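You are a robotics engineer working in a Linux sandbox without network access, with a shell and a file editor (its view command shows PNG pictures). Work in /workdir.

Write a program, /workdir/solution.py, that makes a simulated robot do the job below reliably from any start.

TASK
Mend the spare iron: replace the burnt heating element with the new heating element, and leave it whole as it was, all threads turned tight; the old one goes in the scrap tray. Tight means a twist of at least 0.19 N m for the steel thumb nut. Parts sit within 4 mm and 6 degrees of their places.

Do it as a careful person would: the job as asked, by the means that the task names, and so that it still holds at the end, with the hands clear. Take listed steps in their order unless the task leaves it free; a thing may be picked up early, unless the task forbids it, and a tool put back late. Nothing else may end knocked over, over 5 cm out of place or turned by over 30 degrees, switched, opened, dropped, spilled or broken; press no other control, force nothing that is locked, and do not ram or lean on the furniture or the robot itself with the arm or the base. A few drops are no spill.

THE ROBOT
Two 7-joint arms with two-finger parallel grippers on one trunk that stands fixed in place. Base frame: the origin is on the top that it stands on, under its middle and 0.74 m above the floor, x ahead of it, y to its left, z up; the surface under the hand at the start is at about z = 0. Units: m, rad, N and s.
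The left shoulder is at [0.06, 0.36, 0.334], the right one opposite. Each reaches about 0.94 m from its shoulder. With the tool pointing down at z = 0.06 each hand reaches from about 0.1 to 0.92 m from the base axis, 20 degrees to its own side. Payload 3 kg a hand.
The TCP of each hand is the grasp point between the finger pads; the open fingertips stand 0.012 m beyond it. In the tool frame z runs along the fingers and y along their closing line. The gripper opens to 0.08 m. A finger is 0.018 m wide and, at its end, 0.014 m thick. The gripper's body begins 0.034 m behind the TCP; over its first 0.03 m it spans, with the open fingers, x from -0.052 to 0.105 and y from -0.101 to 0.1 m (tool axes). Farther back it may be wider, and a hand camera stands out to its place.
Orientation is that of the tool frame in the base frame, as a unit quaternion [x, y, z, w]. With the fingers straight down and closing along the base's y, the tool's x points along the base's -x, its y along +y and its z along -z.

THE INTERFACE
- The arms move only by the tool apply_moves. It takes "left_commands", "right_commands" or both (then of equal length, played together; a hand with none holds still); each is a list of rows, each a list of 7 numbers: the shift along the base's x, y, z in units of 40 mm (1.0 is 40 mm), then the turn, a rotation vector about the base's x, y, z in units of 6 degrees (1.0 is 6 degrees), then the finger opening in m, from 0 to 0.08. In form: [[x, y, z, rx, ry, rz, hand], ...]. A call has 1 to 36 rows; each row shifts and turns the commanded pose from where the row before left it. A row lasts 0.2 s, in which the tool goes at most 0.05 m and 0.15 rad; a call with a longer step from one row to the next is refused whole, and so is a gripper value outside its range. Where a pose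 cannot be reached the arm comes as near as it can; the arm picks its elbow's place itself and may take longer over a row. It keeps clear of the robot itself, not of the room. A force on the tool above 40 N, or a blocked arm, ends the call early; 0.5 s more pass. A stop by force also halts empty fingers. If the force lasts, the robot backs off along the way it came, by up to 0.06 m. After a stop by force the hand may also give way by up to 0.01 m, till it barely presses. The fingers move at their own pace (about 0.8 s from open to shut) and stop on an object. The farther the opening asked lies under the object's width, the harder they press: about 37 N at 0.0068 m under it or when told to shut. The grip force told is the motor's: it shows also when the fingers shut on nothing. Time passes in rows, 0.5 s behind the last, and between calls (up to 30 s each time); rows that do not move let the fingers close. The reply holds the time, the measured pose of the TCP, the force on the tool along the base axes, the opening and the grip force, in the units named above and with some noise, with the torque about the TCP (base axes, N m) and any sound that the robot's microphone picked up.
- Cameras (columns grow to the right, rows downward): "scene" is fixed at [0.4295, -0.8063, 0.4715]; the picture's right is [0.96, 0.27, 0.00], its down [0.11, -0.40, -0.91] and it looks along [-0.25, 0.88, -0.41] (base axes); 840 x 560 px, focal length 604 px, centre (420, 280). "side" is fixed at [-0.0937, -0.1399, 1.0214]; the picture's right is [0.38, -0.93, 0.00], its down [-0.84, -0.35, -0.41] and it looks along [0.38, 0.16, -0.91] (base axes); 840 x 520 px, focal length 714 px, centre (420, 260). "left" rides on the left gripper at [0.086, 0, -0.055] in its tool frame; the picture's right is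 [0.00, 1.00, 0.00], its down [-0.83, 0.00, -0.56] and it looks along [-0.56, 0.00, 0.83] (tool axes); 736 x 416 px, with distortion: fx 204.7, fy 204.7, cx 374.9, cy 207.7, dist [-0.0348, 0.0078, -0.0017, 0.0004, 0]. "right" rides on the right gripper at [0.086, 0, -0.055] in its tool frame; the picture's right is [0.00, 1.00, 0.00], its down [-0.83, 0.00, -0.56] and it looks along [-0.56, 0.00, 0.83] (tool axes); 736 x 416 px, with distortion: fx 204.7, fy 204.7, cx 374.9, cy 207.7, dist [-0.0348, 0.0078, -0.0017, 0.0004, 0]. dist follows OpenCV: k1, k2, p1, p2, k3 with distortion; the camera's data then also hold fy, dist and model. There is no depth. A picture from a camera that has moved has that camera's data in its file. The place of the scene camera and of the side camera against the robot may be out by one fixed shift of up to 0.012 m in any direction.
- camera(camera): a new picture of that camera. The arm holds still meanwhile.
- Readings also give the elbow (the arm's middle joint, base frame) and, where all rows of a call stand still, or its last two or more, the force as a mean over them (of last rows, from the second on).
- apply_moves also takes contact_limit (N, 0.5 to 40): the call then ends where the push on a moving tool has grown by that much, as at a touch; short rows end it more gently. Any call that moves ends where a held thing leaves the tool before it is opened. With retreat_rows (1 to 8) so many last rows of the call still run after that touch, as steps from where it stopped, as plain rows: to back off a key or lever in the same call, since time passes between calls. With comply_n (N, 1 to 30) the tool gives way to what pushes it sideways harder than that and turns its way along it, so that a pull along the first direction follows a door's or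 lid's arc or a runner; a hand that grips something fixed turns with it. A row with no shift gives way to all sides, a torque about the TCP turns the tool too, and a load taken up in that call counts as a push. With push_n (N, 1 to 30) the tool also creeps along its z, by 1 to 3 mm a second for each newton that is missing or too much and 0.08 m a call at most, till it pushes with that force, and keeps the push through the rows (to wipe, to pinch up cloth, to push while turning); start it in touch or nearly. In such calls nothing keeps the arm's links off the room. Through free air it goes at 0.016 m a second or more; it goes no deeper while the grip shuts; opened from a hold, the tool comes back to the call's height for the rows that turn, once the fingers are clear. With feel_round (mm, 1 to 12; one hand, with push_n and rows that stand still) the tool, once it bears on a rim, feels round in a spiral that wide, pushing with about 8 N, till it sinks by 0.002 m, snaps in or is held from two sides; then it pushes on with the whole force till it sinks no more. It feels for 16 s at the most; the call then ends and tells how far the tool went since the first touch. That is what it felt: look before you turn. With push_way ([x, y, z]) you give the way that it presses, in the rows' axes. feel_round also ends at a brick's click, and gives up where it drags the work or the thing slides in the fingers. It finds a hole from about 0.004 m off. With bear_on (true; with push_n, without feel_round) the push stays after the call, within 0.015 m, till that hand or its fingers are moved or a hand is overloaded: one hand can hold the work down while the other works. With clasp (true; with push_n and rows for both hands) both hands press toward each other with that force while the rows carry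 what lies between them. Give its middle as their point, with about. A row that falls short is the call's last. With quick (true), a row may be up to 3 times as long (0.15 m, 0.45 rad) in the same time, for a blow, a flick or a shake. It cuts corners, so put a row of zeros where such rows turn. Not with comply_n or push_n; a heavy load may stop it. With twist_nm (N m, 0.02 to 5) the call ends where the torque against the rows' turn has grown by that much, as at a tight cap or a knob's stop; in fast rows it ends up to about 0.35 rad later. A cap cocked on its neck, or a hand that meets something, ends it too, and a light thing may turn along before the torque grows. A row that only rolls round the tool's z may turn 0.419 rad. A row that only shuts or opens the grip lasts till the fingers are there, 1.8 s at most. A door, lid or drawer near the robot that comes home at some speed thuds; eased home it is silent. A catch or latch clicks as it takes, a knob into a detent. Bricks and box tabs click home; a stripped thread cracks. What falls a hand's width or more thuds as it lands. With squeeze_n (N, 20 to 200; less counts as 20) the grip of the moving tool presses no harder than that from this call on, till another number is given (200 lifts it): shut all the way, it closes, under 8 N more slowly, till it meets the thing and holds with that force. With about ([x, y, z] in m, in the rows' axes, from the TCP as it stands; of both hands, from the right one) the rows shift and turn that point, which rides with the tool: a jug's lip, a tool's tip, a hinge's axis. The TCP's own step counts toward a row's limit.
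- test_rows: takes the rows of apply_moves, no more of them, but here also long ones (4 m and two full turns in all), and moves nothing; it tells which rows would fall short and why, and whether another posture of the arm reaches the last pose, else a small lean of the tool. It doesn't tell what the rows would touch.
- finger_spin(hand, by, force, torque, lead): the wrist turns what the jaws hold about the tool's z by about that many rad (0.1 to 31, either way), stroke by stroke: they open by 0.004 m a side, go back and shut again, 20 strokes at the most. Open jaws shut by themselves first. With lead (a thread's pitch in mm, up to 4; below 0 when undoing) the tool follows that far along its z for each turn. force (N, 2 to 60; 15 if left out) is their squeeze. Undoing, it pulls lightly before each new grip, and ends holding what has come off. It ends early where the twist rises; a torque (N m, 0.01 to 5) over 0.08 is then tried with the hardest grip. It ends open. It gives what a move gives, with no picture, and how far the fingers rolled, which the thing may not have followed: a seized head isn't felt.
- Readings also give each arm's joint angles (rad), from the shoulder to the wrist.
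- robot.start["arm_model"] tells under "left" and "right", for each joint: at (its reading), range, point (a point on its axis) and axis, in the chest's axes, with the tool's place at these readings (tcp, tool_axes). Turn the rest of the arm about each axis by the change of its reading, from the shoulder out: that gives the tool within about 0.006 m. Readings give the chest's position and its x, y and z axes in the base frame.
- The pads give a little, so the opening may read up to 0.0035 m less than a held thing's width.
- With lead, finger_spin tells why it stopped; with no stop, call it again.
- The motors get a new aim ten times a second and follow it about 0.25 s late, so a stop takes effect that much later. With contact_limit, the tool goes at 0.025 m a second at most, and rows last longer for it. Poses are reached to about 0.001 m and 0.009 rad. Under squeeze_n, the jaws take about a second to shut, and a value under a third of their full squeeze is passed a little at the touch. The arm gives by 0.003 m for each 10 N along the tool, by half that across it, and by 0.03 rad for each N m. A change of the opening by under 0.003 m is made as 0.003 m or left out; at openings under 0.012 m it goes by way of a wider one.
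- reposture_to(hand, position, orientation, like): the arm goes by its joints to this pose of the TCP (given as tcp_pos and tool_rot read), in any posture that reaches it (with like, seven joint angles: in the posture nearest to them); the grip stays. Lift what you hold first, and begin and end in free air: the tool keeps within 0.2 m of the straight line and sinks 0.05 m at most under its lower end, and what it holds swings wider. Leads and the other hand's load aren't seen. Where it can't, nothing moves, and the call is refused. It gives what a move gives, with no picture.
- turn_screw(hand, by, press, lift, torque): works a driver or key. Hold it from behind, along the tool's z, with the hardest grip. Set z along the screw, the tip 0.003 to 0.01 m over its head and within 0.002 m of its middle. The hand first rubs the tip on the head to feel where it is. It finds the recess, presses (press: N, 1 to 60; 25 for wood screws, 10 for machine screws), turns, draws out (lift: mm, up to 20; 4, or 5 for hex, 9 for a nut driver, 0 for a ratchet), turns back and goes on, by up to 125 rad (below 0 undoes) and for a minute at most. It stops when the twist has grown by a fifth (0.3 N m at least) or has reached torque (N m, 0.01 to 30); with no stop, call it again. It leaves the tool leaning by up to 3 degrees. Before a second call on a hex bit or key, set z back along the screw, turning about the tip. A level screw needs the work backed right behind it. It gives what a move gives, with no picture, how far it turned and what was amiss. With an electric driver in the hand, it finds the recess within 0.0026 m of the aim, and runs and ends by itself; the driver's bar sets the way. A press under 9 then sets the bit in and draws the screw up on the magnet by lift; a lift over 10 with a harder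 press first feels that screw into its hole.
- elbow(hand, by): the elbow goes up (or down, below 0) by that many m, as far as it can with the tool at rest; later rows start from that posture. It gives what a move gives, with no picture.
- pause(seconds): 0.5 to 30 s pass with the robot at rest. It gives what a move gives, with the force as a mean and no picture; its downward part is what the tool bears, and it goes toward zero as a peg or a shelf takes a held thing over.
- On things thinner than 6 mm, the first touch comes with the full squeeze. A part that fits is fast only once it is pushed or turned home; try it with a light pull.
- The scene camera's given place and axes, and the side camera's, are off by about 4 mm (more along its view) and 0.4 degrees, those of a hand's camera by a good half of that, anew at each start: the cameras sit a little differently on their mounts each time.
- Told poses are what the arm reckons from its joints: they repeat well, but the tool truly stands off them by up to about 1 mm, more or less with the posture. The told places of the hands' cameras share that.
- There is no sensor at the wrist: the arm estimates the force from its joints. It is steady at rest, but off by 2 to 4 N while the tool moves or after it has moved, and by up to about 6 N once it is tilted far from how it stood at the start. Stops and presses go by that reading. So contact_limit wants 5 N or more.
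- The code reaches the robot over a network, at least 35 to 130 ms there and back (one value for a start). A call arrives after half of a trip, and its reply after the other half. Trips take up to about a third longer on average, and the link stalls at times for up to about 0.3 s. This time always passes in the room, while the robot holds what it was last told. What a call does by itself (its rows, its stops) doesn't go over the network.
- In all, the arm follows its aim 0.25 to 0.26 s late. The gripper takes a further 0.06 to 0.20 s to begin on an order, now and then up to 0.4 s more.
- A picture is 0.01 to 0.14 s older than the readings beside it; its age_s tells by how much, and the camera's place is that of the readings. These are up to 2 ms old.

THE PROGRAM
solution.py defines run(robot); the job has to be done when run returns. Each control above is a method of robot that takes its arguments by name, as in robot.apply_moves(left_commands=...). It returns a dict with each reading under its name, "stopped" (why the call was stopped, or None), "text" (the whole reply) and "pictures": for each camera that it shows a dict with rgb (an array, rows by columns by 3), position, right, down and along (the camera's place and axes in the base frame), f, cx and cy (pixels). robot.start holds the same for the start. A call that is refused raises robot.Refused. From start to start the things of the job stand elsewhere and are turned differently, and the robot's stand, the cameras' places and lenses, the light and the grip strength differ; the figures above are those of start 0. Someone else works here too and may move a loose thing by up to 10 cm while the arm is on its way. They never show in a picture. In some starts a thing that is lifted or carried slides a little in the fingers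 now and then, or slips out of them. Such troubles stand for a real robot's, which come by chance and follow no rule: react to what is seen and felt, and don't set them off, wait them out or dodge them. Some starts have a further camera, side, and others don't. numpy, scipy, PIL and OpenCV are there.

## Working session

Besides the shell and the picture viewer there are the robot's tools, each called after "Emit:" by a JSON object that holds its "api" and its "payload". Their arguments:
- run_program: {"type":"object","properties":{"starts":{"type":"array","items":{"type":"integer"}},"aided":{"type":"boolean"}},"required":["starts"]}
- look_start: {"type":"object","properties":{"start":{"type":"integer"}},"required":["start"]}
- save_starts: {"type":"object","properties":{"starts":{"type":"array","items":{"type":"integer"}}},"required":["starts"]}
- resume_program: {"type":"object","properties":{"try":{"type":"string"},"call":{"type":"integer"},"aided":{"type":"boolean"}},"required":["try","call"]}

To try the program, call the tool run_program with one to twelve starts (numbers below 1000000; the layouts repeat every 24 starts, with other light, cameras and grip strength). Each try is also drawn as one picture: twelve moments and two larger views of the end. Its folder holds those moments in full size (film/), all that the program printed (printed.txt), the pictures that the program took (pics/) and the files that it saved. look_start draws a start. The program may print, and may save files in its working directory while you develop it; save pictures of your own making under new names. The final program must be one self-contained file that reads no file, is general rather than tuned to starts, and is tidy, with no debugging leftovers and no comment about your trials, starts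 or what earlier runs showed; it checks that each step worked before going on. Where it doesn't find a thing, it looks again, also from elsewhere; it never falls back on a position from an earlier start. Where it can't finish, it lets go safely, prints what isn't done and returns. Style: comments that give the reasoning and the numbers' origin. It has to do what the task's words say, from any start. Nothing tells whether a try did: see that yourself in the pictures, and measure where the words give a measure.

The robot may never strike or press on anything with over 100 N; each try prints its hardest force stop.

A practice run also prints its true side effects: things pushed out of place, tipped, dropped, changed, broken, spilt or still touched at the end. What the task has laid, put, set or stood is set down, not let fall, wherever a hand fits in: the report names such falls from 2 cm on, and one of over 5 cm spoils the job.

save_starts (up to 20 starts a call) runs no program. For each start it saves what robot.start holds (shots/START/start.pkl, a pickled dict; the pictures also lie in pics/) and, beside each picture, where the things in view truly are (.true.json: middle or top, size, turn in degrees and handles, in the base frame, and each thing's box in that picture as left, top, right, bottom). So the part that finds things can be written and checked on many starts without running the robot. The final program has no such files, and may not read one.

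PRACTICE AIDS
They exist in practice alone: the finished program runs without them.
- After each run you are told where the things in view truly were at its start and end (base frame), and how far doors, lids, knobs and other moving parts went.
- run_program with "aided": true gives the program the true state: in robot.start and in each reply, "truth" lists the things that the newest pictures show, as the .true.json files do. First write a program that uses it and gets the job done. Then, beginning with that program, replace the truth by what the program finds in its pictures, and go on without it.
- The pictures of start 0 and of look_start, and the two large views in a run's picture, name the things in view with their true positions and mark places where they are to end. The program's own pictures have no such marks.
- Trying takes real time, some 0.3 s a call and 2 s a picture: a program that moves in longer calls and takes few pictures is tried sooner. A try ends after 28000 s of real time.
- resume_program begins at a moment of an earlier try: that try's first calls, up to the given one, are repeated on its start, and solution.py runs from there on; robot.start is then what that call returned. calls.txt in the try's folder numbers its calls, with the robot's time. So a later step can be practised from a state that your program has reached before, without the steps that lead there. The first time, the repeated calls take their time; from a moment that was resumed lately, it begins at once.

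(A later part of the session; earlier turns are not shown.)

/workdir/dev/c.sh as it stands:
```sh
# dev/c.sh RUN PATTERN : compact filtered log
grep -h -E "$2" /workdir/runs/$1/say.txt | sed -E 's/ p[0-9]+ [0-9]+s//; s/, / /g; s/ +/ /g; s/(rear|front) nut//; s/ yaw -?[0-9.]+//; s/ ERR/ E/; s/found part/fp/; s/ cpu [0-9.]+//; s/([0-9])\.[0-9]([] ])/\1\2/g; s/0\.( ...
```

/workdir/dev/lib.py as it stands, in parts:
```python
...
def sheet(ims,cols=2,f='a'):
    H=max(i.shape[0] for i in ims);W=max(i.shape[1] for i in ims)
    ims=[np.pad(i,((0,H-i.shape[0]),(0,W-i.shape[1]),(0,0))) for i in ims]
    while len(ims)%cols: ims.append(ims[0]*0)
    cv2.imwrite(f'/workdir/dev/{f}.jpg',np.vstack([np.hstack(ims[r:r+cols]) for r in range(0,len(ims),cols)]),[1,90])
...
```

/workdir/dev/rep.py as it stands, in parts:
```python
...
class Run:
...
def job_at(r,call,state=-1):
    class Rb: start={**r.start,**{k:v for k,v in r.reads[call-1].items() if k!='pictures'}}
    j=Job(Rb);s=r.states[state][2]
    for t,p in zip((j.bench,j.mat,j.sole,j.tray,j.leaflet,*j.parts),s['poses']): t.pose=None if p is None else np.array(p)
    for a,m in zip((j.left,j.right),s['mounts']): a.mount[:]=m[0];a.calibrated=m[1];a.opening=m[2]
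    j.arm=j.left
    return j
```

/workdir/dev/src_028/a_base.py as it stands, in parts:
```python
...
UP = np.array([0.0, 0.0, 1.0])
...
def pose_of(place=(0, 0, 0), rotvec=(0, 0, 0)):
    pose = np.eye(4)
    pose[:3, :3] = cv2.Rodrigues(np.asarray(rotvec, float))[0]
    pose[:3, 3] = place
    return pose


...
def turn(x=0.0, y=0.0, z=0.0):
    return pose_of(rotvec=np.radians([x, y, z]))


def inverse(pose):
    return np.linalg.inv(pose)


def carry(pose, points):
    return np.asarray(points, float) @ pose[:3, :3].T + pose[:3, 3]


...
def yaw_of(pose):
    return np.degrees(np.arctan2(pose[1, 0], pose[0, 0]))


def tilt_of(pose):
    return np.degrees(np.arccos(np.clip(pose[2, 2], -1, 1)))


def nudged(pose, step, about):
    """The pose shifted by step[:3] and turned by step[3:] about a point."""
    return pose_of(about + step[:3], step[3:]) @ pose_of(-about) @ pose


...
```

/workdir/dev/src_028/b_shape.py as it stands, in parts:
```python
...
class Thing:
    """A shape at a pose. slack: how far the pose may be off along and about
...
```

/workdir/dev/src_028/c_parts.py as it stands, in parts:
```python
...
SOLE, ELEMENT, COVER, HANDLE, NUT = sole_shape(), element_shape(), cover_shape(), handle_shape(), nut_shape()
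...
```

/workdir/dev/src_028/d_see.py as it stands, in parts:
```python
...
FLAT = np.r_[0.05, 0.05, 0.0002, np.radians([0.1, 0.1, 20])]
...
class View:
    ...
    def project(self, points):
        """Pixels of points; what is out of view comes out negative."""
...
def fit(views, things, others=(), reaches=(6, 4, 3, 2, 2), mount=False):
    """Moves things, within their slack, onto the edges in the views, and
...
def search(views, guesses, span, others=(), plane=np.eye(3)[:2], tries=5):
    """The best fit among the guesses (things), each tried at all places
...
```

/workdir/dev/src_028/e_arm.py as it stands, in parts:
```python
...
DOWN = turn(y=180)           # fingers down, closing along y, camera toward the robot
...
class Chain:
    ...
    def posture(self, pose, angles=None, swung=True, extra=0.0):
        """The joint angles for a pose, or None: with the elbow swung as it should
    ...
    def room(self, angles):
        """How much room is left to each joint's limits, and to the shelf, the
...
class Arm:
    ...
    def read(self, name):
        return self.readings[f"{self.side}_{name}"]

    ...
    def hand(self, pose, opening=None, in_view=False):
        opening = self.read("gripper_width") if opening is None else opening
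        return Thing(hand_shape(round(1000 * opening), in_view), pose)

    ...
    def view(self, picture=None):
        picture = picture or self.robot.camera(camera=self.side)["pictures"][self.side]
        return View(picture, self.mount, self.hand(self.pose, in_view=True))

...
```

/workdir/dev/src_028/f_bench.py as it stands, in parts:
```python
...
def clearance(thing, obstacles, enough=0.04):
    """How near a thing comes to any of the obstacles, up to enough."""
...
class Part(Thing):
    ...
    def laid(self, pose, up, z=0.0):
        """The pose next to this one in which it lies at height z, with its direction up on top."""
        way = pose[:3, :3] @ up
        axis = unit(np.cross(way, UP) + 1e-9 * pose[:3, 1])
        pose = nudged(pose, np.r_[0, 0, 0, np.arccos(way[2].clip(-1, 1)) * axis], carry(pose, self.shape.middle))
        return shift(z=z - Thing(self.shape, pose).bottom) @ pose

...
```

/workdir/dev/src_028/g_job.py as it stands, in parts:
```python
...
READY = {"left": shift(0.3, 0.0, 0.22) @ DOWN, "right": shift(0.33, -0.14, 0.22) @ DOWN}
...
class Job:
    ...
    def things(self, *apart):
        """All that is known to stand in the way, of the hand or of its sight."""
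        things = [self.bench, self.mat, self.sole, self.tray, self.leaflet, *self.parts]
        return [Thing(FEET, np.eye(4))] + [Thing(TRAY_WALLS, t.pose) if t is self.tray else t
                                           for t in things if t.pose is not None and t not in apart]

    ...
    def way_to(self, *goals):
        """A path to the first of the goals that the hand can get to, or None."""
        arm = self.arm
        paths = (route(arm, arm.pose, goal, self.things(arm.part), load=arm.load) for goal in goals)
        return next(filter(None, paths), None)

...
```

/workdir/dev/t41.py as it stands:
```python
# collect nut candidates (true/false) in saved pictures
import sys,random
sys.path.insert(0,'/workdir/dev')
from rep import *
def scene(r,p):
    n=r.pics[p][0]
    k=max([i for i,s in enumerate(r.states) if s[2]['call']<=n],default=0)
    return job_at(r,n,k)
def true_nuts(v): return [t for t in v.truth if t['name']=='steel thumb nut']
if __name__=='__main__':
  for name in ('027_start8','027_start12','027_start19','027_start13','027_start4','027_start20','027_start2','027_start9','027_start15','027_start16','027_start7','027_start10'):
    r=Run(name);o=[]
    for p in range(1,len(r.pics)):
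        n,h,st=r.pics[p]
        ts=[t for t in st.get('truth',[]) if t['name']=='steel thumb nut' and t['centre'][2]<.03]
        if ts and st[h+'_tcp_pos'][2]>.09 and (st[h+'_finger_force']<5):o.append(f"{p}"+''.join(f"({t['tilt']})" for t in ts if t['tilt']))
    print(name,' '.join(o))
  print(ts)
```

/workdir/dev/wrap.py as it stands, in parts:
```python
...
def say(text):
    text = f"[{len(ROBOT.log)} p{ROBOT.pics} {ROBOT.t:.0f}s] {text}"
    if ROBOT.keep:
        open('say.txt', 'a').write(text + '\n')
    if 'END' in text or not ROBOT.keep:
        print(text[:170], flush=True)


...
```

```bash
cd /workdir; for s in 4 8 10 12 5; do echo "-- $s"; grep -E "found part (rear|front)|rejected" runs/028_start$s/say.txt | sed -E 's/ [0-9]+s\]//; s/found part //; s/(rear|front) nut//; s/at \[[^]]*\]//; s/0\.([0-9][0-9])/.\1/g; s/ 58:[.0-9]+//' | cut -c1-105; done; ls dev/data; ls runs/028_start8/pics | wc -l; sed -n 1,60p dev/lib.py
```

```text
-- 4
[158 p32  0:.52 90:.58 180:.48  yaw -153.3 tilt 86.0 ERR [-3.0, -2.6, -0.7] Ttilt 90
-- 8
[125 p28  0:.61 90:.42 180:.71  yaw 177.7 tilt 180.0
[154 p35    rejected 0:.45 90:.37 180:.38
[162 p38    rejected 0:.46 90:.45 180:.43
[201 p51  0:.49 90:.60 180:.47  yaw 97.3 tilt 84.9 ERR [0.9, 0.4, 0.6] Ttilt 90
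[234 p58  0:.68 90:.40 180:.47  yaw -3.5 tilt 0.9 ERR [0.3, 1.0, 0.3]
[254 p65  0:.50 90:.72 180:.46  yaw -98.6 tilt 90.0 ERR [0.7, 0.5, 0.8] Ttilt 90
[261 p68  0:.47 90:.70 180:.47  yaw -153.8 tilt 92.4 ERR [0.9, 0.6, 0.8] Ttilt 90
[268 p71  0:.52 90:.68 180:.49  yaw -156.3 tilt 90.0 ERR [0.4, 0.5, 0.8] Ttilt 90
[275 p74  0:.50 90:.64 180:.43  yaw -123.7 tilt 90.0 ERR [0.4, 0.6, 0.8] Ttilt 90
[282 p77  0:.47 90:.64 180:.46  yaw -164.0 tilt 90.0 ERR [0.3, 0.4, 0.8] Ttilt 90
[289 p80  0:.52 90:.63 180:.46  yaw -157.1 tilt 90.0 ERR [0.3, 0.4, 0.8] Ttilt 90
[296 p83  0:.50 90:.68 180:.49  yaw -153.6 tilt 90.0 ERR [0.5, 0.3, 0.8] Ttilt 90
[303 p86  0:.44 90:.69 180:.47  yaw -148.3 tilt 92.1 ERR [0.9, 0.6, 0.8] Ttilt 90
[312 p89  0:.50 90:.67 180:.47  yaw -154.8 tilt 90.0 ERR [0.4, 0.6, 0.8] Ttilt 90
[320 p92  0:.45 90:.65 180:.48  yaw -161.2 tilt 90.0 ERR [0.4, 0.6, 0.8] Ttilt 90
[327 p95  0:.46 90:.68 180:.49  yaw -155.9 tilt 90.0 ERR [0.2, 0.6, 0.8] Ttilt 90
[334 p98  0:.48 90:.65 180:.47  yaw -83.8 tilt 90.0 ERR [0.3, 0.6, 0.8] Ttilt 90
[342 p101    rejected 0:.48 90:.47 180:.48
[346 p103  0:.49 90:.66 180:.45  yaw 79.7 tilt 89.8 ERR [0.7, 0.4, 0.3] Ttilt 90
[383 p113  0:.80 90:.50 180:.50  yaw -0.8 tilt 0.0 ERR [-0.2, -0.1, -0.5]
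[392 p116    rejected 0:.16 90:.18 180:.16
[399 p119  0:.68 90:.37 180:.45  yaw 2.3 tilt 0.0 ERR [-0.4, -0.1, -0.5]
[428 p126  0:.67 90:.53 180:.46  yaw -0.3 tilt 0.0 ERR [1.2, -0.3, -0.5]
[435 p129  0:.70 90:.50 180:.46  yaw 0.2 tilt 0.0 ERR [1.6, -0.3, -0.5]
[443 p132  0:.74 90:.44 180:.43  yaw 0.3 tilt 1.4 ERR [0.4, 0.0, 0.2]
[465 p139  0:.62 90:.38 180:.46  yaw -0.2 tilt 0.0 ERR [0.7, 0.7, -0.5]
[487 p146  0:.49 90:.65 180:.45  yaw 133.4 tilt 87.7 ERR [-0.4, 1.0, 1.9] Ttilt 90
[509 p153    rejected 0:.48 90:.45 180:.48
[517 p156  0:.50 90:.49 180:.44  yaw -1.4 tilt 0.0 ERR [-2.4, 0.8, -3.5] Ttilt 90
[532 p161  0:.48 90:.51 180:.46  yaw -168.7 tilt 90.0 ERR [-1.1, -1.6, 0.8] Ttilt 90
-- 10
[119 p28  0:.65 90:.45 180:.84  yaw -179.6 tilt 180.0
[141 p35  0:.55 90:.44 180:.49  yaw -0.9 tilt 0.0 ERR [1.1, 2.1, -3.5] Ttilt 90
[156 p40  0:.49 90:.54 180:.50  yaw 174.3 tilt 90.0 ERR [-0.3, -1.5, 0.8] Ttilt 90
[178 p47    rejected 0:.51 90:.51 180:.49
[183 p49  0:.51 90:.73 180:.46  yaw 175.9 tilt 90.0 ERR [0.3, 0.1, 0.8] Ttilt 90
[218 p59    rejected 0:.46 90:.49 180:.47
[226 p62  0:.44 90:.40 180:.37  yaw -51.1 tilt 50.1 ERR [1.3, 0.4, 1.1] Ttilt 47
[259 p69  0:.73 90:.46 180:.51  yaw 1.0 tilt 0.0 ERR [0.8, -0.4, -0.4]
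[278 p76  0:.75 90:.47 180:.49  yaw -0.3 tilt 1.7 ERR [0.5, 0.4, -0.0]
[301 p83  0:.83 90:.53 180:.52  yaw -1.7 tilt 0.0 ERR [0.1, 0.3, -0.5]
[403 p105  0:.79 90:.45 180:.47  yaw -1.2 tilt 0.7 ERR [0.2, 0.0, 0.1]
[425 p112  0:.49 90:.58 180:.48  yaw 62.2 tilt 90.0 ERR [0.0, 0.3, 0.8] Ttilt 90
[447 p119  0:.50 90:.48 180:.42  yaw 61.5 tilt 55.9 ERR [0.2, -0.4, 1.2] Ttilt 55
[470 p126  0:.83 90:.53 180:.53  yaw -0.2 tilt 0.0 ERR [0.3, 0.5, -0.5]
[491 p133  0:.57 90:.45 180:.77  yaw -179.7 tilt 180.0 ERR [0.4, 0.3, -0.5] Ttilt 180
[518 p140  0:.53 90:.38 180:.44  yaw -0.5 tilt 1.7 ERR [1.6, 1.3, -2.8] Ttilt 90
[532 p145  0:.52 90:.55 180:.48  yaw 179.9 tilt 84.3 ERR [-1.2, -1.8, -0.1] Ttilt 90
[554 p152  0:.57 90:.56 180:.51  yaw 2.4 tilt 1.3 ERR [-2.0, 0.3, -4.2] Ttilt 90
[578 p160  0:.54 90:.77 180:.47  yaw 62.5 tilt 90.9 ERR [0.5, 0.2, 0.4] Ttilt 90
[602 p167    rejected 0:.40 90:.29 180:.39
[610 p170  0:.83 90:.45 180:.54  yaw 1.7 tilt 0.4 ERR [0.7, -0.2, 0.1]
-- 12
[163 p32  0:.64 90:.56 180:.82  yaw 179.4 tilt 180.0
[194 p39    rejected 0:.49 90:.31 180:.37
[202 p42  0:.48 90:.49 180:.52  yaw -179.2 tilt 180.0 ERR [1.3, -2.7, 0.5] Ttilt 90
[228 p49  0:.58 90:.53 180:.50  yaw -0.0 tilt 0.0 ERR [2.9, -0.1, -3.5] Ttilt 90
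[247 p56  0:.44 90:.63 180:.44  yaw -28.8 tilt 90.0 ERR [-0.3, -0.6, 0.8] Ttilt 90
[254 p59  0:.52 90:.61 180:.45  yaw -114.6 tilt 91.5 ERR [5.2, 1.4, -0.0] Ttilt 90
[276 p66  0:.66 90:.49 180:.83  yaw 179.4 tilt 178.0 ERR [-0.0, 0.8, 0.3] Ttilt 180
[304 p73  0:.50 90:.31 180:.45  yaw 1.8 tilt 0.8 ERR [1.9, -1.0, -5.8] Ttilt 90
[311 p76  0:.53 90:.50 180:.49  yaw 2.1 tilt 1.6 ERR [-1.5, -4.4, -5.4] Ttilt 90
[333 p83  0:.74 90:.53 180:.49  yaw -1.1 tilt 0.0 ERR [1.0, -0.3, -0.5]
[352 p90  0:.81 90:.55 180:.52  yaw 1.5 tilt 0.0 ERR [0.5, 0.1, -0.5]
[359 p93  0:.75 90:.52 180:.55  yaw 1.4 tilt 0.0 ERR [0.5, 0.3, -0.5]
[366 p96  0:.82 90:.51 180:.53  yaw 0.7 tilt 0.0 ERR [0.2, 0.1, -0.5]
[373 p99  0:.75 90:.53 180:.54  yaw 0.8 tilt 0.0 ERR [0.4, 0.3, -0.5]
[380 p102  0:.84 90:.49 180:.49  yaw -0.0 tilt 0.0 ERR [0.4, 0.3, -0.5]
[387 p105  0:.83 90:.52 180:.54  yaw 0.9 tilt 0.0 ERR [0.3, 0.1, -0.5]
[394 p108  0:.84 90:.53 180:.52  yaw 1.6 tilt 0.0 ERR [0.4, -0.1, -0.5]
[401 p111  0:.78 90:.52 180:.52  yaw 0.5 tilt 0.0 ERR [0.6, 0.2, -0.5]
[410 p114  0:.83 90:.55 180:.53  yaw 1.5 tilt 0.0 ERR [0.4, 0.1, -0.5]
[417 p117  0:.75 90:.51 180:.52  yaw 0.4 tilt 0.0 ERR [0.5, 0.4, -0.5]
[426 p120  0:.82 90:.55 180:.52  yaw 0.5 tilt 0.0 ERR [0.5, -0.1, -0.5]
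[433 p123  0:.81 90:.54 180:.53  yaw 0.4 tilt 0.0 ERR [0.6, -0.1, -0.5]
[440 p126  0:.76 90:.50 180:.52  yaw -1.2 tilt 0.0 ERR [0.4, -0.1, -0.5]
[447 p129  0:.85 90:.59 180:.54  yaw 1.5 tilt 0.0 ERR [0.5, 0.1, -0.5]
[454 p132  0:.76 90:.49 180:.54  yaw -0.4 tilt 0.0 ERR [0.5, 0.1, -0.5]
[461 p135  0:.82 90:.50 180:.51  yaw 1.9 tilt 0.0 ERR [0.5, 0.2, -0.4]
[468 p138  0:.83 90:.52 180:.55  yaw 1.2 tilt 0.0 ERR [0.4, 0.1, -0.5]
[475 p141  0:.84 90:.49 180:.52  yaw 1.9 tilt 0.0 ERR [0.4, 0.1, -0.4]
[482 p144  0:.83 90:.55 180:.56  yaw 1.1 tilt 0.0 ERR [0.4, 0.2, -0.5]
[489 p147  0:.83 90:.51 180:.52  yaw 1.7 tilt 0.0 ERR [0.4, 0.2, -0.5]
[496 p150  0:.75 90:.51 180:.54  yaw 0.3 tilt 0.0 ERR [0.6, 0.3, -0.5]
[503 p153  0:.77 90:.47 180:.50  yaw 1.4 tilt 0.0 ERR [0.5, 0.3, -0.4]
[512 p156  0:.81 90:.51 180:.53  yaw 1.8 tilt 0.0 ERR [0.5, 0.1, -0.5]
[519 p159  0:.83 90:.51 180:.54  yaw 0.3 tilt 0.0 ERR [0.5, -0.1, -0.5]
[526 p162  0:.84 90:.57 180:.54  yaw 0.1 tilt 0.0 ERR [0.5, -0.1, -0.5]
-- 5
[177 p40  0:.53 90:.77 180:.59  yaw 130.7 tilt 90.0 ERR [0.1, 0.0, 0.8] Ttilt 90
[186 p43  0:.54 90:.78 180:.52  yaw 133.8 tilt 90.0 ERR [0.0, -0.0, 0.8] Ttilt 90
[193 p46  0:.57 90:.76 180:.49  yaw 125.2 tilt 90.0 ERR [-0.1, -0.0, 0.8] Ttilt 90
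[200 p49  0:.52 90:.65 180:.50  yaw 138.4 tilt 90.0 ERR [-0.4, -0.1, 0.8] Ttilt 90
[209 p52  0:.53 90:.70 180:.47  yaw 117.0 tilt 90.0 ERR [-0.1, -0.0, 0.8] Ttilt 90
[216 p55  0:.53 90:.69 180:.50  yaw 154.3 tilt 90.0 ERR [0.0, 0.1, 0.8] Ttilt 90
[223 p58  0:.50 90:.72 180:.47  yaw 140.8 tilt 90.0 ERR [-0.2, 0.1, 0.8] Ttilt 90
[226 p59  0:.55 90:.59 180:.57  yaw -76.5 tilt 58.0 ERR [-9.7, 7.1, 18.3] Ttilt 90
[229 p60  0:.57 90:.66 180:.58  yaw 152.1 tilt 90.0 ERR [0.0, 0.7, 0.8] Ttilt 90
[232 p61  0:.56 90:.64 180:.62  yaw -71.0 tilt 58.0 ERR [-13.3, 11.7, 34.3] Ttilt 90
026_start2
027_start10
027_start12
027_start13
027_start15
027_start16
027_start19
027_start2
027_start20
027_start4
027_start7
027_start8
027_start9
028_start10
028_start11
028_start12
028_start13
028_start18
028_start19
028_start23
028_start4
028_start5
028_start7
028_start8
336
import sys,glob,pickle
sys.path.insert(0,'/workdir/dev')
from geo import shot,start,things
exec(''.join(open(f).read() for f in sorted(glob.glob('/workdir/src/[a-f]_*.py'))),globals())
CAMT=np.eye(4);CAMT[:3]=np.column_stack([[0,1,0],[-0.8269,0,-0.5624],[-0.5624,0,0.8269],[0.085,0.0003,-0.0559]])
def mkview(c,mount,w=None):
    if w is None: w=c.get('rep',{}).get('left_gripper_width',0.05)
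    v=View(c,mount,None); v.tool=v.told@inverse(CAMT)
    ls=gripper(w); ls=ls[3:]
    v.hand=Thing(Shape([(l,UNSEEN,UNSEEN) for l in ls],spacing=1),v.tool); v.rgb=c['rgb']; return v
COL={ANY:(0,255,255),DARK:(0,255,0),BRIGHT:(255,255,0),RED:(255,0,0),BRASS:(255,0,255)}
def draw(v,ths,others=(),sc=3,crop=None,pad=12,tag=''):
    E=[v.edges(t,[o for o in (*ths,*others) if o is not t]) for t in ths]
    px=np.vstack([e[1] for e in E]);lk=np.concatenate([e[3] for e in E])
    if crop is None:
        if len(px)==0: crop=(0,0,736,416)
        else: crop=(*np.maximum(px.min(0)-pad,0).astype(int),*np.minimum(px.max(0)+pad,[736,416]).astype(int))
    if sc>20: sc=sc/max(crop[2]-crop[0],crop[3]-crop[1])
    im=cv2.resize(v.rgb[crop[1]:crop[3],crop[0]:crop[2],::-1],None,fx=sc,fy=sc,interpolation=cv2.INTER_CUBIC)
    im=(255*(im/255.)**0.75).astype(np.uint8)
    for p,l in zip(px,lk):
        q=((p-crop[:2]+.5)*sc-.5); cv2.circle(im,(int(round(q[0])),int(round(q[1]))),1,COL[l],-1)
    cv2.putText(im,str(tag),(3,14),0,.5,(0,255,255))
    return im
def sheet(ims,cols=2,f='a'):
    H=max(i.shape[0] for i in ims);W=max(i.shape[1] for i in ims)
    ims=[np.pad(i,((0,H-i.shape[0]),(0,W-i.shape[1]),(0,0))) for i in ims]
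    while len(ims)%cols: ims.append(ims[0]*0)
    cv2.imwrite(f'/workdir/dev/{f}.jpg',np.vstack([np.hstack(ims[r:r+cols]) for r in range(0,len(ims),cols)]),[1,90])
def ortho(v,pose,xs,ys,z,res=0.0003,grid=0.01):
    # rows = x, cols = y in the frame `pose`
    X,Y=np.meshgrid(np.arange(xs[0],xs[1],res),np.arange(ys[0],ys[1],res),indexing='ij')
    px=v.project(carry(pose,np.stack([X,Y,X*0+z],-1))).astype(np.float32)
    im=cv2.remap(v.rgb[:,:,::-1].copy(),px,None,cv2.INTER_CUBIC); im=(255*(im/255.)**0.7).astype(np.uint8)
    for x in np.arange(np.ceil(xs[0]/grid),xs[1]/grid):
        for y in np.arange(np.ceil(ys[0]/grid),ys[1]/grid):
            cv2.circle(im,(int(round((y*grid-ys[0])/res)),int(round((x*grid-xs[0])/res))),2 if x%5==0 and y%5==0 else 1,(0,0,255) if x==0 or y==0 else (0,255,0),-1)
    return im
def show(T): return np.round(T[:3,3]*1000,1).tolist(),np.round(np.degrees(rotvec_of(T)),2).tolist()
```

```bash
cd /workdir/dev; export OMP_NUM_THREADS=1; cat > t48.py <<'E'
from t41 import *
import re
CASES=[]
for s in (4,8,10,12,5):
    for l in open(f'/workdir/runs/028_start{s}/say.txt'):
        m=re.match(r'\[(\d+) p(\d+) .*(found part (rear|front)|rejected)',l)
        if m: CASES.append((s,int(m[2]),'rej' in l))
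RUNS={s:Run(f'028_start{s}') for s in (4,8,10,12,5)}
def load(s,p):
    r=RUNS[s];vs=[r.view(p-1),r.view(p)];j=scene(r,p)
    ts=[t for t in true_nuts(vs[1]) if t['centre'][2]<.03]
    ts.sort(key=lambda t:np.linalg.norm((np.array(t['centre'])-vs[1].tool[:3,3])[:2]))
    return j,vs,(ts[0] if ts else None)
def brute(j,vs,t):
    part=j.nuts[0];part.pose=pose_of(np.array(t['centre'])-NUT.middle);out=[]
    for yaw in range(0,360,20):
        pose=part.laid(pose_of(t['centre'])@turn(z=yaw)@pose_of(-NUT.middle),carry(turn(y=90),UP),t['centre'][2]-.012)
        th=Thing(NUT,pose,FLAT);fit(vs,[th],j.things(*j.nuts));out.append(th)
    return sorted(out,key=lambda t:-t.match)
def az(th): return np.degrees(np.arctan2(th.pose[1,2],th.pose[0,2]))
if __name__=='__main__':
  ims=[]
  for s,p in ((4,32),(8,101),(8,153),(8,156),(8,161),(10,35),(10,40),(10,47),(10,140),(10,145),(10,152),(12,42),(12,49),(12,73),(12,76),(5,40)):
    j,vs,t=load(s,p);o=brute(j,vs,t)
    print(s,p,t['centre'],'yaw',t['yaw'],'dist',[round(np.linalg.norm(v.pose[:3,3]-t['centre']),2) for v in vs],[(round(az(x)),round(x.match,2)) for x in o[:4]])
    for v in vs:
        c=v.project(np.array(t['centre'])).astype(int)
        if c[0]<0: ims.append(np.zeros((150,150,3),np.uint8));continue
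        im=v.rgb[max(c[1]-25,0):c[1]+25,max(c[0]-25,0):c[0]+25,::-1];im=cv2.resize(im,None,fx=3,fy=3,interpolation=cv2.INTER_CUBIC).copy();cv2.putText(im,f'{s},{p}',(2,12),0,.4,(0,255,255));ims.append(im)
  sheet(ims,8)
E
python3 t48.py
```

```text
4 32 [0.397, 0.445, 0.012] yaw 118.0 dist [np.float64(0.14), np.float64(0.13)] [(-153, np.float64(0.67)), (-152, np.float64(0.67)), (99, np.float64(0.51)), (125, np.float64(0.51))]
8 101 [0.512, 0.245, 0.012] yaw 110.0 dist [np.float64(0.15), np.float64(0.14)] [(-160, np.float64(0.67)), (-160, np.float64(0.67)), (22, np.float64(0.44)), (-20, np.float64(0.43))]
8 153 [0.479, 0.316, 0.012] yaw -1.0 dist [np.float64(0.14), np.float64(0.14)] [(-92, np.float64(0.6)), (-91, np.float64(0.6)), (9, np.float64(0.48)), (3, np.float64(0.46))]
8 156 [0.479, 0.316, 0.012] yaw -1.0 dist [np.float64(0.14), np.float64(0.14)] [(-93, np.float64(0.57)), (-92, np.float64(0.57)), (17, np.float64(0.43)), (-175, np.float64(0.42))]
8 161 [0.479, 0.316, 0.012] yaw -2.0 dist [np.float64(0.14), np.float64(0.14)] [(-93, np.float64(0.6)), (-92, np.float64(0.59)), (-2, np.float64(0.51)), (-21, np.float64(0.45))]
10 35 [0.523, 0.369, 0.012] yaw 9.0 dist [np.float64(0.14), np.float64(0.14)] [(-81, np.float64(0.68)), (0, np.float64(0.53)), (164, np.float64(0.53)), (-155, np.float64(0.52))]
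10 40 [0.523, 0.37, 0.012] yaw -1.0 dist [np.float64(0.14), np.float64(0.13)] [(-91, np.float64(0.7)), (-91, np.float64(0.69)), (-3, np.float64(0.53)), (100, np.float64(0.51))]
10 47 [0.52, 0.249, 0.012] yaw -92.0 dist [np.float64(0.14), np.float64(0.14)] [(178, np.float64(0.68)), (177, np.float64(0.66)), (83, np.float64(0.54)), (97, np.float64(0.5))]
10 140 [0.385, 0.397, 0.012] yaw 179.0 dist [np.float64(0.14), np.float64(0.14)] [(-92, np.float64(0.61)), (-89, np.float64(0.55)), (177, np.float64(0.48)), (102, np.float64(0.48))]
10 145 [0.385, 0.4, 0.012] yaw 180.0 dist [np.float64(0.13), np.float64(0.13)] [(-89, np.float64(0.62)), (-96, np.float64(0.59)), (-22, np.float64(0.51)), (-8, np.float64(0.49))]
10 152 [0.513, 0.234, 0.012] yaw 134.0 dist [np.float64(0.14), np.float64(0.13)] [(-136, np.float64(0.68)), (-39, np.float64(0.55)), (117, np.float64(0.52)), (-99, np.float64(0.52))]
12 42 [0.526, 0.343, 0.012] yaw 3.0 dist [np.float64(0.14), np.float64(0.14)] [(-87, np.float64(0.67)), (-87, np.float64(0.66)), (-1, np.float64(0.49)), (-20, np.float64(0.49))]
12 49 [0.519, 0.282, 0.012] yaw 42.0 dist [np.float64(0.14), np.float64(0.14)] [(-44, np.float64(0.59)), (-45, np.float64(0.59)), (19, np.float64(0.47)), (120, np.float64(0.47))]
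12 73 [0.518, 0.344, 0.012] yaw 2.0 dist [np.float64(0.15), np.float64(0.15)] [(-88, np.float64(0.66)), (-87, np.float64(0.65)), (165, np.float64(0.51)), (-174, np.float64(0.49))]
12 76 [0.518, 0.344, 0.012] yaw 2.0 dist [np.float64(0.14), np.float64(0.14)] [(-88, np.float64(0.67)), (-87, np.float64(0.67)), (21, np.float64(0.5)), (81, np.float64(0.49))]
5 40 [0.69, 0.25, 0.012] yaw -156.0 dist [np.float64(0.16), np.float64(0.19)] [(-67, np.float64(0.77)), (-68, np.float64(0.77)), (114, np.float64(0.62)), (134, np.float64(0.58))]
```

View /workdir/dev/a.jpg

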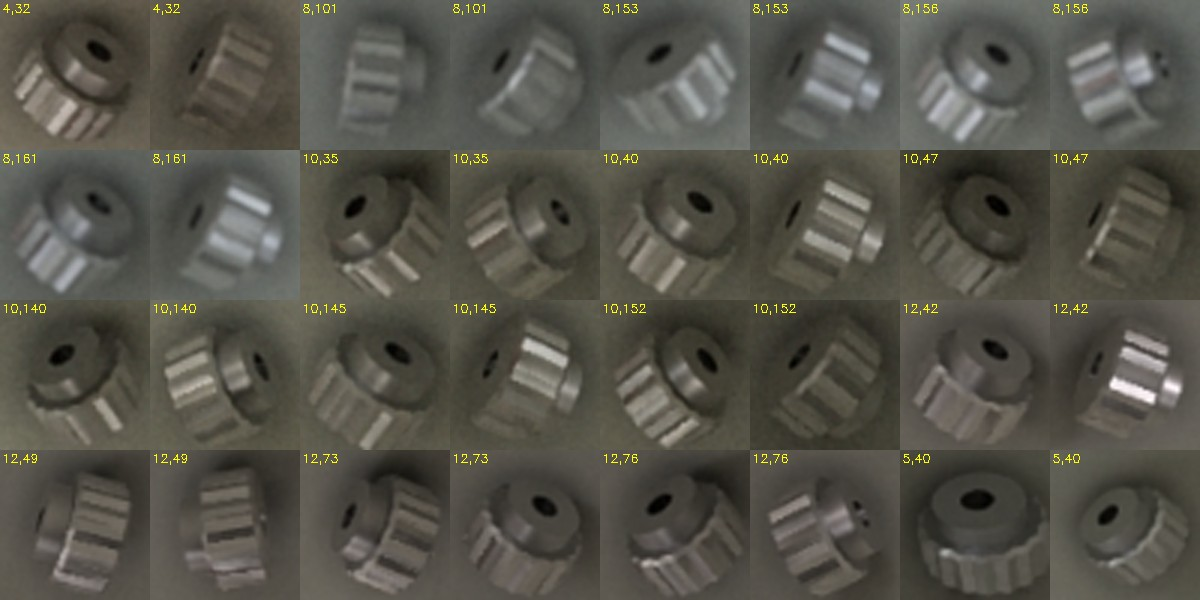

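```bash
cd /workdir/dev; export OMP_NUM_THREADS=1; cat > t49.py <<'E'
from t48 import *
import time,sys
DATA=[]
for s,p,rej in CASES:
    if s==12 and p>95 or s==8 and 70<p<96 or s==5 and p>50: continue
    j,vs,t=load(s,p)
    if t is None or np.linalg.norm((np.array(t['centre'])-vs[1].tool[:3,3])[:2])>.1 or t['tilt'] not in (0,90,180): continue
    ref=brute(j,vs,t)[0] if t['tilt']==90 else None
    DATA.append((s,p,j,vs,t,ref))
def attempt(j,vs,t,rng,step,tries,groups):
    part=j.nuts[0];c=np.array(t['centre'])+np.r_[rng.normal(size=2)*.003,0];c[2]=.0073
    part.pose=pose_of(c-NUT.middle);fits=[]
    for tilt in (0,90,180):
        g=Thing(NUT,part.laid(part.pose,carry(turn(y=tilt),UP),0),FLAT)
        way=[Thing(NUT,nudged(g.pose,np.r_[0,0,0,np.radians(y)*UP],g.middle),FLAT) for y in (np.arange(0,360,step)+rng.uniform(0,step) if tilt==90 else [0])]
        for k in range(min(groups,len(way))):
            n=len(way);fits.append(search(vs,way[k*n//groups:(k+1)*n//groups] if tilt==90 else way,.012,j.things(*j.nuts),tries=tries))
    return max(fits,key=lambda t:t.match)
if __name__=='__main__':
  print(len(DATA),sum(d[5] is not None for d in DATA))
  for step,tries,groups in ((26,2,1),(26,8,1),(15,8,1),(15,16,1),(20,1,18),(20,2,18),(15,2,8)):
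    rng=np.random.default_rng(0);t0=time.time();bad=[];good=[]
    for s,p,j,vs,t,ref in DATA:
        b=attempt(j,vs,t,rng,step,tries,groups)
        ok=abs(tilt_of(b.pose)-t['tilt'])<10 and (ref is None or b.pose[:3,2]@ref.pose[:3,2]>.97)
        (good if ok else bad).append(round(float(b.match),2))
    print(step,tries,groups,'cpu',round((time.time()-t0)/len(DATA),2),'bad',sorted(bad),'low good',sorted(good)[:6],flush=True)
E
python3 t49.py
```

```text
53 33
26 2 1 cpu 0.59 bad [0.48, 0.49, 0.5, 0.5] low good [0.55, 0.56, 0.58, 0.59, 0.6, 0.6]
26 8 1 cpu 1.42 bad [0.5, 0.52] low good [0.54, 0.55, 0.56, 0.58, 0.59, 0.6]
15 8 1 cpu 1.42 bad [0.56] low good [0.56, 0.56, 0.57, 0.59, 0.59, 0.59]
15 16 1 cpu 2.49 bad [] low good [0.56, 0.56, 0.57, 0.59, 0.59, 0.59]
20 1 18 cpu 2.06 bad [0.49, 0.6] low good [0.46, 0.52, 0.57, 0.58, 0.58, 0.59]
Still running in the background as job /tmp/bash_jobs.1000/11220e10640f (pid 6086).
```

```bash
cd /workdir; kill -- -$(cat /tmp/bash_jobs.1000/11220e10640f/pid) 2>/dev/null; tail -3 /tmp/bash_jobs.1000/11220e10640f/stdout; grep -v -E "head pan" runs/028_start5/say.txt | tail -22 | cut -c1-170; grep -E "^\[1[5-7][0-9] " runs/028_start5/say.txt | sed 's/STOP= head pan.*//' | cut -c1-150 | head -24
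```

```text
15 16 1 cpu 2.49 bad [] low good [0.56, 0.56, 0.57, 0.59, 0.59, 0.59]
20 1 18 cpu 2.06 bad [0.49, 0.6] low good [0.46, 0.52, 0.57, 0.58, 0.58, 0.59]
20 2 18 cpu 2.87 bad [0.5, 0.53, 0.6] low good [0.56, 0.57, 0.58, 0.59, 0.6, 0.6]
[219 p56 873s]    speck at [689.3, 251.9, 7.3] yaw 0.0 tilt 0.0 ERR [-0.7, 1.9, -4.7] Ttilt 90
[223 p58 881s] found part front nut 0:0.50 58:0.46 90:0.72 180:0.47 at [689.8, 250.1, 12.8] yaw 140.8 tilt 90.0 ERR [-0.2, 0.1, 0.8] Ttilt 90
[223 p58 881s] == bring front nut cpu 105
[223 p58 881s] !! plan: Astray the front nut can be taken by neither hand as it seems to lie
[223 p58 881s] == recover front nut cpu 105
[226 p59 896s]    speck at [688.4, 252.5, 7.3] yaw 0.0 tilt 0.0 ERR [-1.6, 2.5, -4.7] Ttilt 90
[226 p59 896s] found part front nut 0:0.55 58:0.65 90:0.59 180:0.57 at [680.3, 257.1, 30.3] yaw -76.5 tilt 58.0 ERR [-9.7, 7.1, 18.3] Ttilt 90
[226 p59 896s] == bring front nut cpu 122
[226 p59 896s] !! plan: Astray the front nut can be taken by neither hand as it seems to lie
[226 p59 896s] == recover front nut cpu 122
[229 p60 918s]    speck at [689.8, 250.5, 7.3] yaw 0.0 tilt 0.0 ERR [-0.2, 0.5, -4.7] Ttilt 90
[229 p60 918s] found part front nut 0:0.57 58:0.62 90:0.66 180:0.58 at [690.0, 250.7, 12.8] yaw 152.1 tilt 90.0 ERR [0.0, 0.7, 0.8] Ttilt 90
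[229 p60 918s] == bring front nut cpu 132
[229 p60 918s] !! plan: Astray the front nut can be taken by neither hand as it seems to lie
[229 p60 918s] == recover front nut cpu 132
[232 p61 930s]    speck at [688.2, 250.5, 7.3] yaw 0.0 tilt 0.0 ERR [-1.8, 0.5, -4.7] Ttilt 90
[232 p61 930s] found part front nut 0:0.56 58:0.65 90:0.64 180:0.62 at [676.7, 261.7, 46.3] yaw -71.0 tilt 58.0 ERR [-13.3, 11.7, 34.3] Ttilt 90
[232 p61 930s] == bring front nut cpu 145
[232 p61 930s] plan front nut cpu 1.2 left grip [36]
[233 p61 946s] !! bring: Trouble the left hand has no clear way to [0.672 0.265 0.103]
[233 p61 946s] == let_go  cpu 146
[235 p61 949s] END cpu 146 real 1692
[153 p34 658s]    finger_spin {'hand': 'left', 'by': -2.0, 'lead': -1, 'torque': 0.6} p=[0.3347, -0.139, 0.1464] F=[0.4, 0.5, 0.0] w=0.0386 STOP= fing
[153 p34 658s]   stroke front nut m 0.81 at [334.6, -138.7, 138.9] yaw -0.0 tilt 0.0 ERR [0.6, 0.3, -0.1] swing 40 yaw -90
[155 p34 673s]    finger_spin {'hand': 'left', 'by': -2.0, 'lead': -1, 'torque': 0.6} p=[0.3345, -0.1385, 0.1478] F=[1.5, -1.0, 0.8] w=0.0386 STOP= fi
[157 p34 688s]    finger_spin {'hand': 'left', 'by': -2.0, 'lead': -1, 'torque': 0.6} p=[0.3345, -0.1389, 0.1478] F=[1.2, -0.1, 0.2] w=0.0392 STOP= fi
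[159 p34 703s]    finger_spin {'hand': 'left', 'by': -2.0, 'lead': -1, 'torque': 0.6} p=[0.3344, -0.139, 0.148] F=[0.7, 0.3, -0.6] w=0.0394 STOP= fing
[163 p36 716s]    finger_spin {'hand': 'left', 'by': -2.0, 'lead': -1, 'torque': 0.6} p=[0.3348, -0.1392, 0.1535] F=[1.4, -1.1, -0.1] w=0.0254 STOP=it
[163 p36 716s]   stroke front nut m 0.81 at [334.6, -138.7, 140.2] yaw -0.0 tilt 0.0 ERR [0.6, 0.3, 0.2] swing 40 yaw -90
[166 p37 719s]   weigh front nut m 0.81 c 0.81 s 321 w 0.0251 slid [-0.8, 0.0, -0.2] [-0.0, -0.0, -0.1] at [334.8, -139.6, 175.8] yaw -89.5 tilt 0.0 E
[166 p37 719s] == bring front nut cpu 39
[168 p37 725s]    elbow {'hand': 'left', 'by': -0.047} p=[0.4714, 0.2073, 0.184] F=[-0.8, 0.2, 0.5] w=0.0251 STOP= 
[169 p37 727s]    apply_moves {} p=[0.5165, 0.3231, 0.1836] F=[0.6, -1.4, -0.6] w=0.0 STOP=stopped in row 6 (left hand): the held thing left the tool;
[169 p37 727s] !! put: Astray the front nut is not in the fingers
[169 p37 727s] == recover front nut cpu 39
[171 p37 730s]    elbow {'hand': 'left', 'by': -0.058} p=[0.5164, 0.3229, 0.1835] F=[1.3, -0.7, -0.2] w=0.0181 STOP= 
[173 p38 732s]    speck at [691.9, 251.9, 7.3] yaw 0.0 tilt 0.0 ERR [1.9, 1.9, -4.7] Ttilt 90
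[177 p40 738s] found part front nut 0:0.53 58:0.51 90:0.77 180:0.59 at [690.1, 250.0, 12.8] yaw 130.7 tilt 90.0 ERR [0.1, 0.0, 0.8] Ttilt 90
[177 p40 738s] == bring front nut cpu 49
[177 p40 738s] !! plan: Astray the front nut can be taken by neither hand as it seems to lie
[177 p40 738s] == recover front nut cpu 49
```

```bash
cd /workdir/dev; export OMP_NUM_THREADS=1; cat > t50.py <<'E'
from t46 import *
r=Run('028_start5')
for c in (222,223,225,226):
    j=job_at(r,c,[i for i,s in enumerate(r.states) if s[2]['call']<=c][-1]);a=j.left
    print(c,a.pose[:3,3],yaw_of(a.pose@DOWN),'w',a.read('gripper_width'),'q',a.angles,'flipped',a.flipped)
    print('   room',a.chain.room(a.angles),'canon',a.chain.room(a.chain.posture(a.pose)))
    print('   clear',[(getattr(t,'name','room'),round(clearance(a.hand(a.pose),[t]),3)) for t in j.things() if clearance(a.hand(a.pose),[t])<.04],'way',bool(j.way_to(READY['left'])))
E
python3 t50.py
```

```text
222 [0.69  0.332 0.065] 0.3442268362736589 w 0.0799 q [-2.206 -1.035  2.131  1.812  1.075  0.967 -0.553] flipped False
   room [0.436 0.693 0.511 1.225 1.787 0.717 2.63  0.108 0.266 0.565 0.009] canon [0.445 0.681 0.523 1.227 1.775 0.727 2.634 0.11  0.264 0.564 0.008]
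   clear [('room', np.float64(0.004)), ('front nut', np.float64(0.026))] way False
223 [0.69  0.332 0.065] 0.3442268362736589 w 0.0799 q [-2.206 -1.035  2.131  1.812  1.075  0.967 -0.553] flipped False
   room [0.436 0.693 0.511 1.225 1.787 0.717 2.63  0.108 0.266 0.565 0.009] canon [0.445 0.681 0.523 1.227 1.775 0.727 2.634 0.11  0.264 0.564 0.008]
   clear [('room', np.float64(0.004)), ('front nut', np.float64(0.026))] way False
225 [0.69  0.332 0.166] 0.3442268362736589 w 0.0799 q [-2.108 -0.904  1.967  1.834  0.942  1.098 -0.501] flipped False
   room [0.534 0.824 0.675 1.203 1.92  0.848 2.578 0.061 0.258 0.565 0.009] canon [0.543 0.804 0.694 1.205 1.899 0.863 2.587 0.064 0.256 0.564 0.01 ]
   clear [('room', np.float64(0.004))] way False
226 [0.69  0.332 0.166] 0.3442268362736589 w 0.0799 q [-2.108 -0.904  1.967  1.834  0.942  1.098 -0.501] flipped False
   room [0.534 0.824 0.675 1.203 1.92  0.848 2.578 0.061 0.258 0.565 0.009] canon [0.543 0.804 0.694 1.205 1.899 0.863 2.587 0.064 0.256 0.564 0.01 ]
   clear [('room', np.float64(0.004))] way False
```

```bash
cd /workdir/dev; export OMP_NUM_THREADS=1; grep -E "Ttilt (4|5)[0-9]( |$)" ../runs/028_start10/say.txt | cut -c1-175 | head -12; cat > t51.py <<'E'
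from t48 import *
ims=[]
for s,p in ((10,62),(10,119)):
    j,vs,t=load(s,p);print(t['centre'],t['tilt'],carry(inverse(j.tray.pose),t['centre']),carry(inverse(j.mat.pose),t['centre']))
    for v in vs:
        c=v.project(np.array(t['centre'])).astype(int)
        im=v.rgb[max(c[1]-50,0):c[1]+50,max(c[0]-50,0):c[0]+50,::-1];ims.append(cv2.resize(im,None,fx=2.5,fy=2.5,interpolation=cv2.INTER_CUBIC))
sheet(ims,4)
E
python3 t51.py
```

```text
[214 p57 865s]    speck at [527.4, 224.2, 7.3] yaw 0.0 tilt 0.0 ERR [4.4, -2.8, -4.7] Ttilt 47
[222 p60 887s]    speck at [533.1, 234.2, 7.3] yaw 0.0 tilt 0.0 ERR [10.1, 7.2, -4.7] Ttilt 47
[226 p62 894s] found part rear nut 0:0.44 58:0.63 90:0.40 180:0.37 at [524.3, 227.4, 13.1] yaw -51.1 tilt 50.1 ERR [1.3, 0.4, 1.1] Ttilt 47
[238 p63 931s]   track rear nut n1 m 0.65 s 217 at [523.4, 227.8, 13.1] yaw -51.1 tilt 50.1 ERR [0.4, 0.8, 1.1] Ttilt 47
[241 p64 935s]   track rear nut n2 m 0.66 s 322 at [523.4, 227.7, 13.1] yaw -51.1 tilt 50.0 ERR [0.4, 0.7, 1.1] Ttilt 47
[244 p65 938s]   weigh rear nut SLID m 0.76 c 0.76 s 318 w 0.0246 slid [-1.6, -0.0, 1.0] [-0.2, -3.1, -3.8] at [522.6, 228.2, 61.3] yaw -45.4 tilt 46.9 ERR [-0.4, 0.2, 0.3] Tt
[245 p66 938s]   weigh rear nut m 0.73 c 0.75 s 318 w 0.0246 slid [-1.5, -0.1, 1.0] [-0.2, -3.1, -3.6] at [522.7, 228.2, 61.3] yaw -45.6 tilt 46.9 ERR [-0.3, 0.2, 0.3] Ttilt 4
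[443 p117 1539s]    speck at [506.1, 228.0, 7.3] yaw 0.0 tilt 0.0 ERR [1.1, -5.0, -4.7] Ttilt 55
[447 p119 1544s] found part front nut 0:0.50 58:0.72 90:0.48 180:0.42 at [505.2, 232.6, 13.2] yaw 61.5 tilt 55.9 ERR [0.2, -0.4, 1.2] Ttilt 55
[452 p120 1559s]   track front nut n1 m 0.78 s 219 at [505.3, 232.5, 13.2] yaw 61.5 tilt 55.9 ERR [0.3, -0.5, 1.2] Ttilt 55
[455 p121 1563s]   track front nut n2 m 0.65 s 304 at [505.3, 232.5, 13.1] yaw 61.5 tilt 55.9 ERR [0.3, -0.5, 1.1] Ttilt 55
[458 p122 1567s]   weigh front nut m 0.73 c 0.75 s 297 w 0.0253 slid [0.3, 0.1, 1.0] [-0.0, 0.0, 0.4] at [505.2, 232.6, 62.1] yaw 61.0 tilt 56.2 ERR [0.2, 0.6, 1.1] Ttilt 55
[0.523, 0.227, 0.012] 47 [0.18942897 0.0926013  0.01196635] [0.28800251 0.32655588 0.01216282]
[0.505, 0.233, 0.012] 55 [0.17048487 0.09366006 0.01196664] [0.26997845 0.33242614 0.01216069]
```

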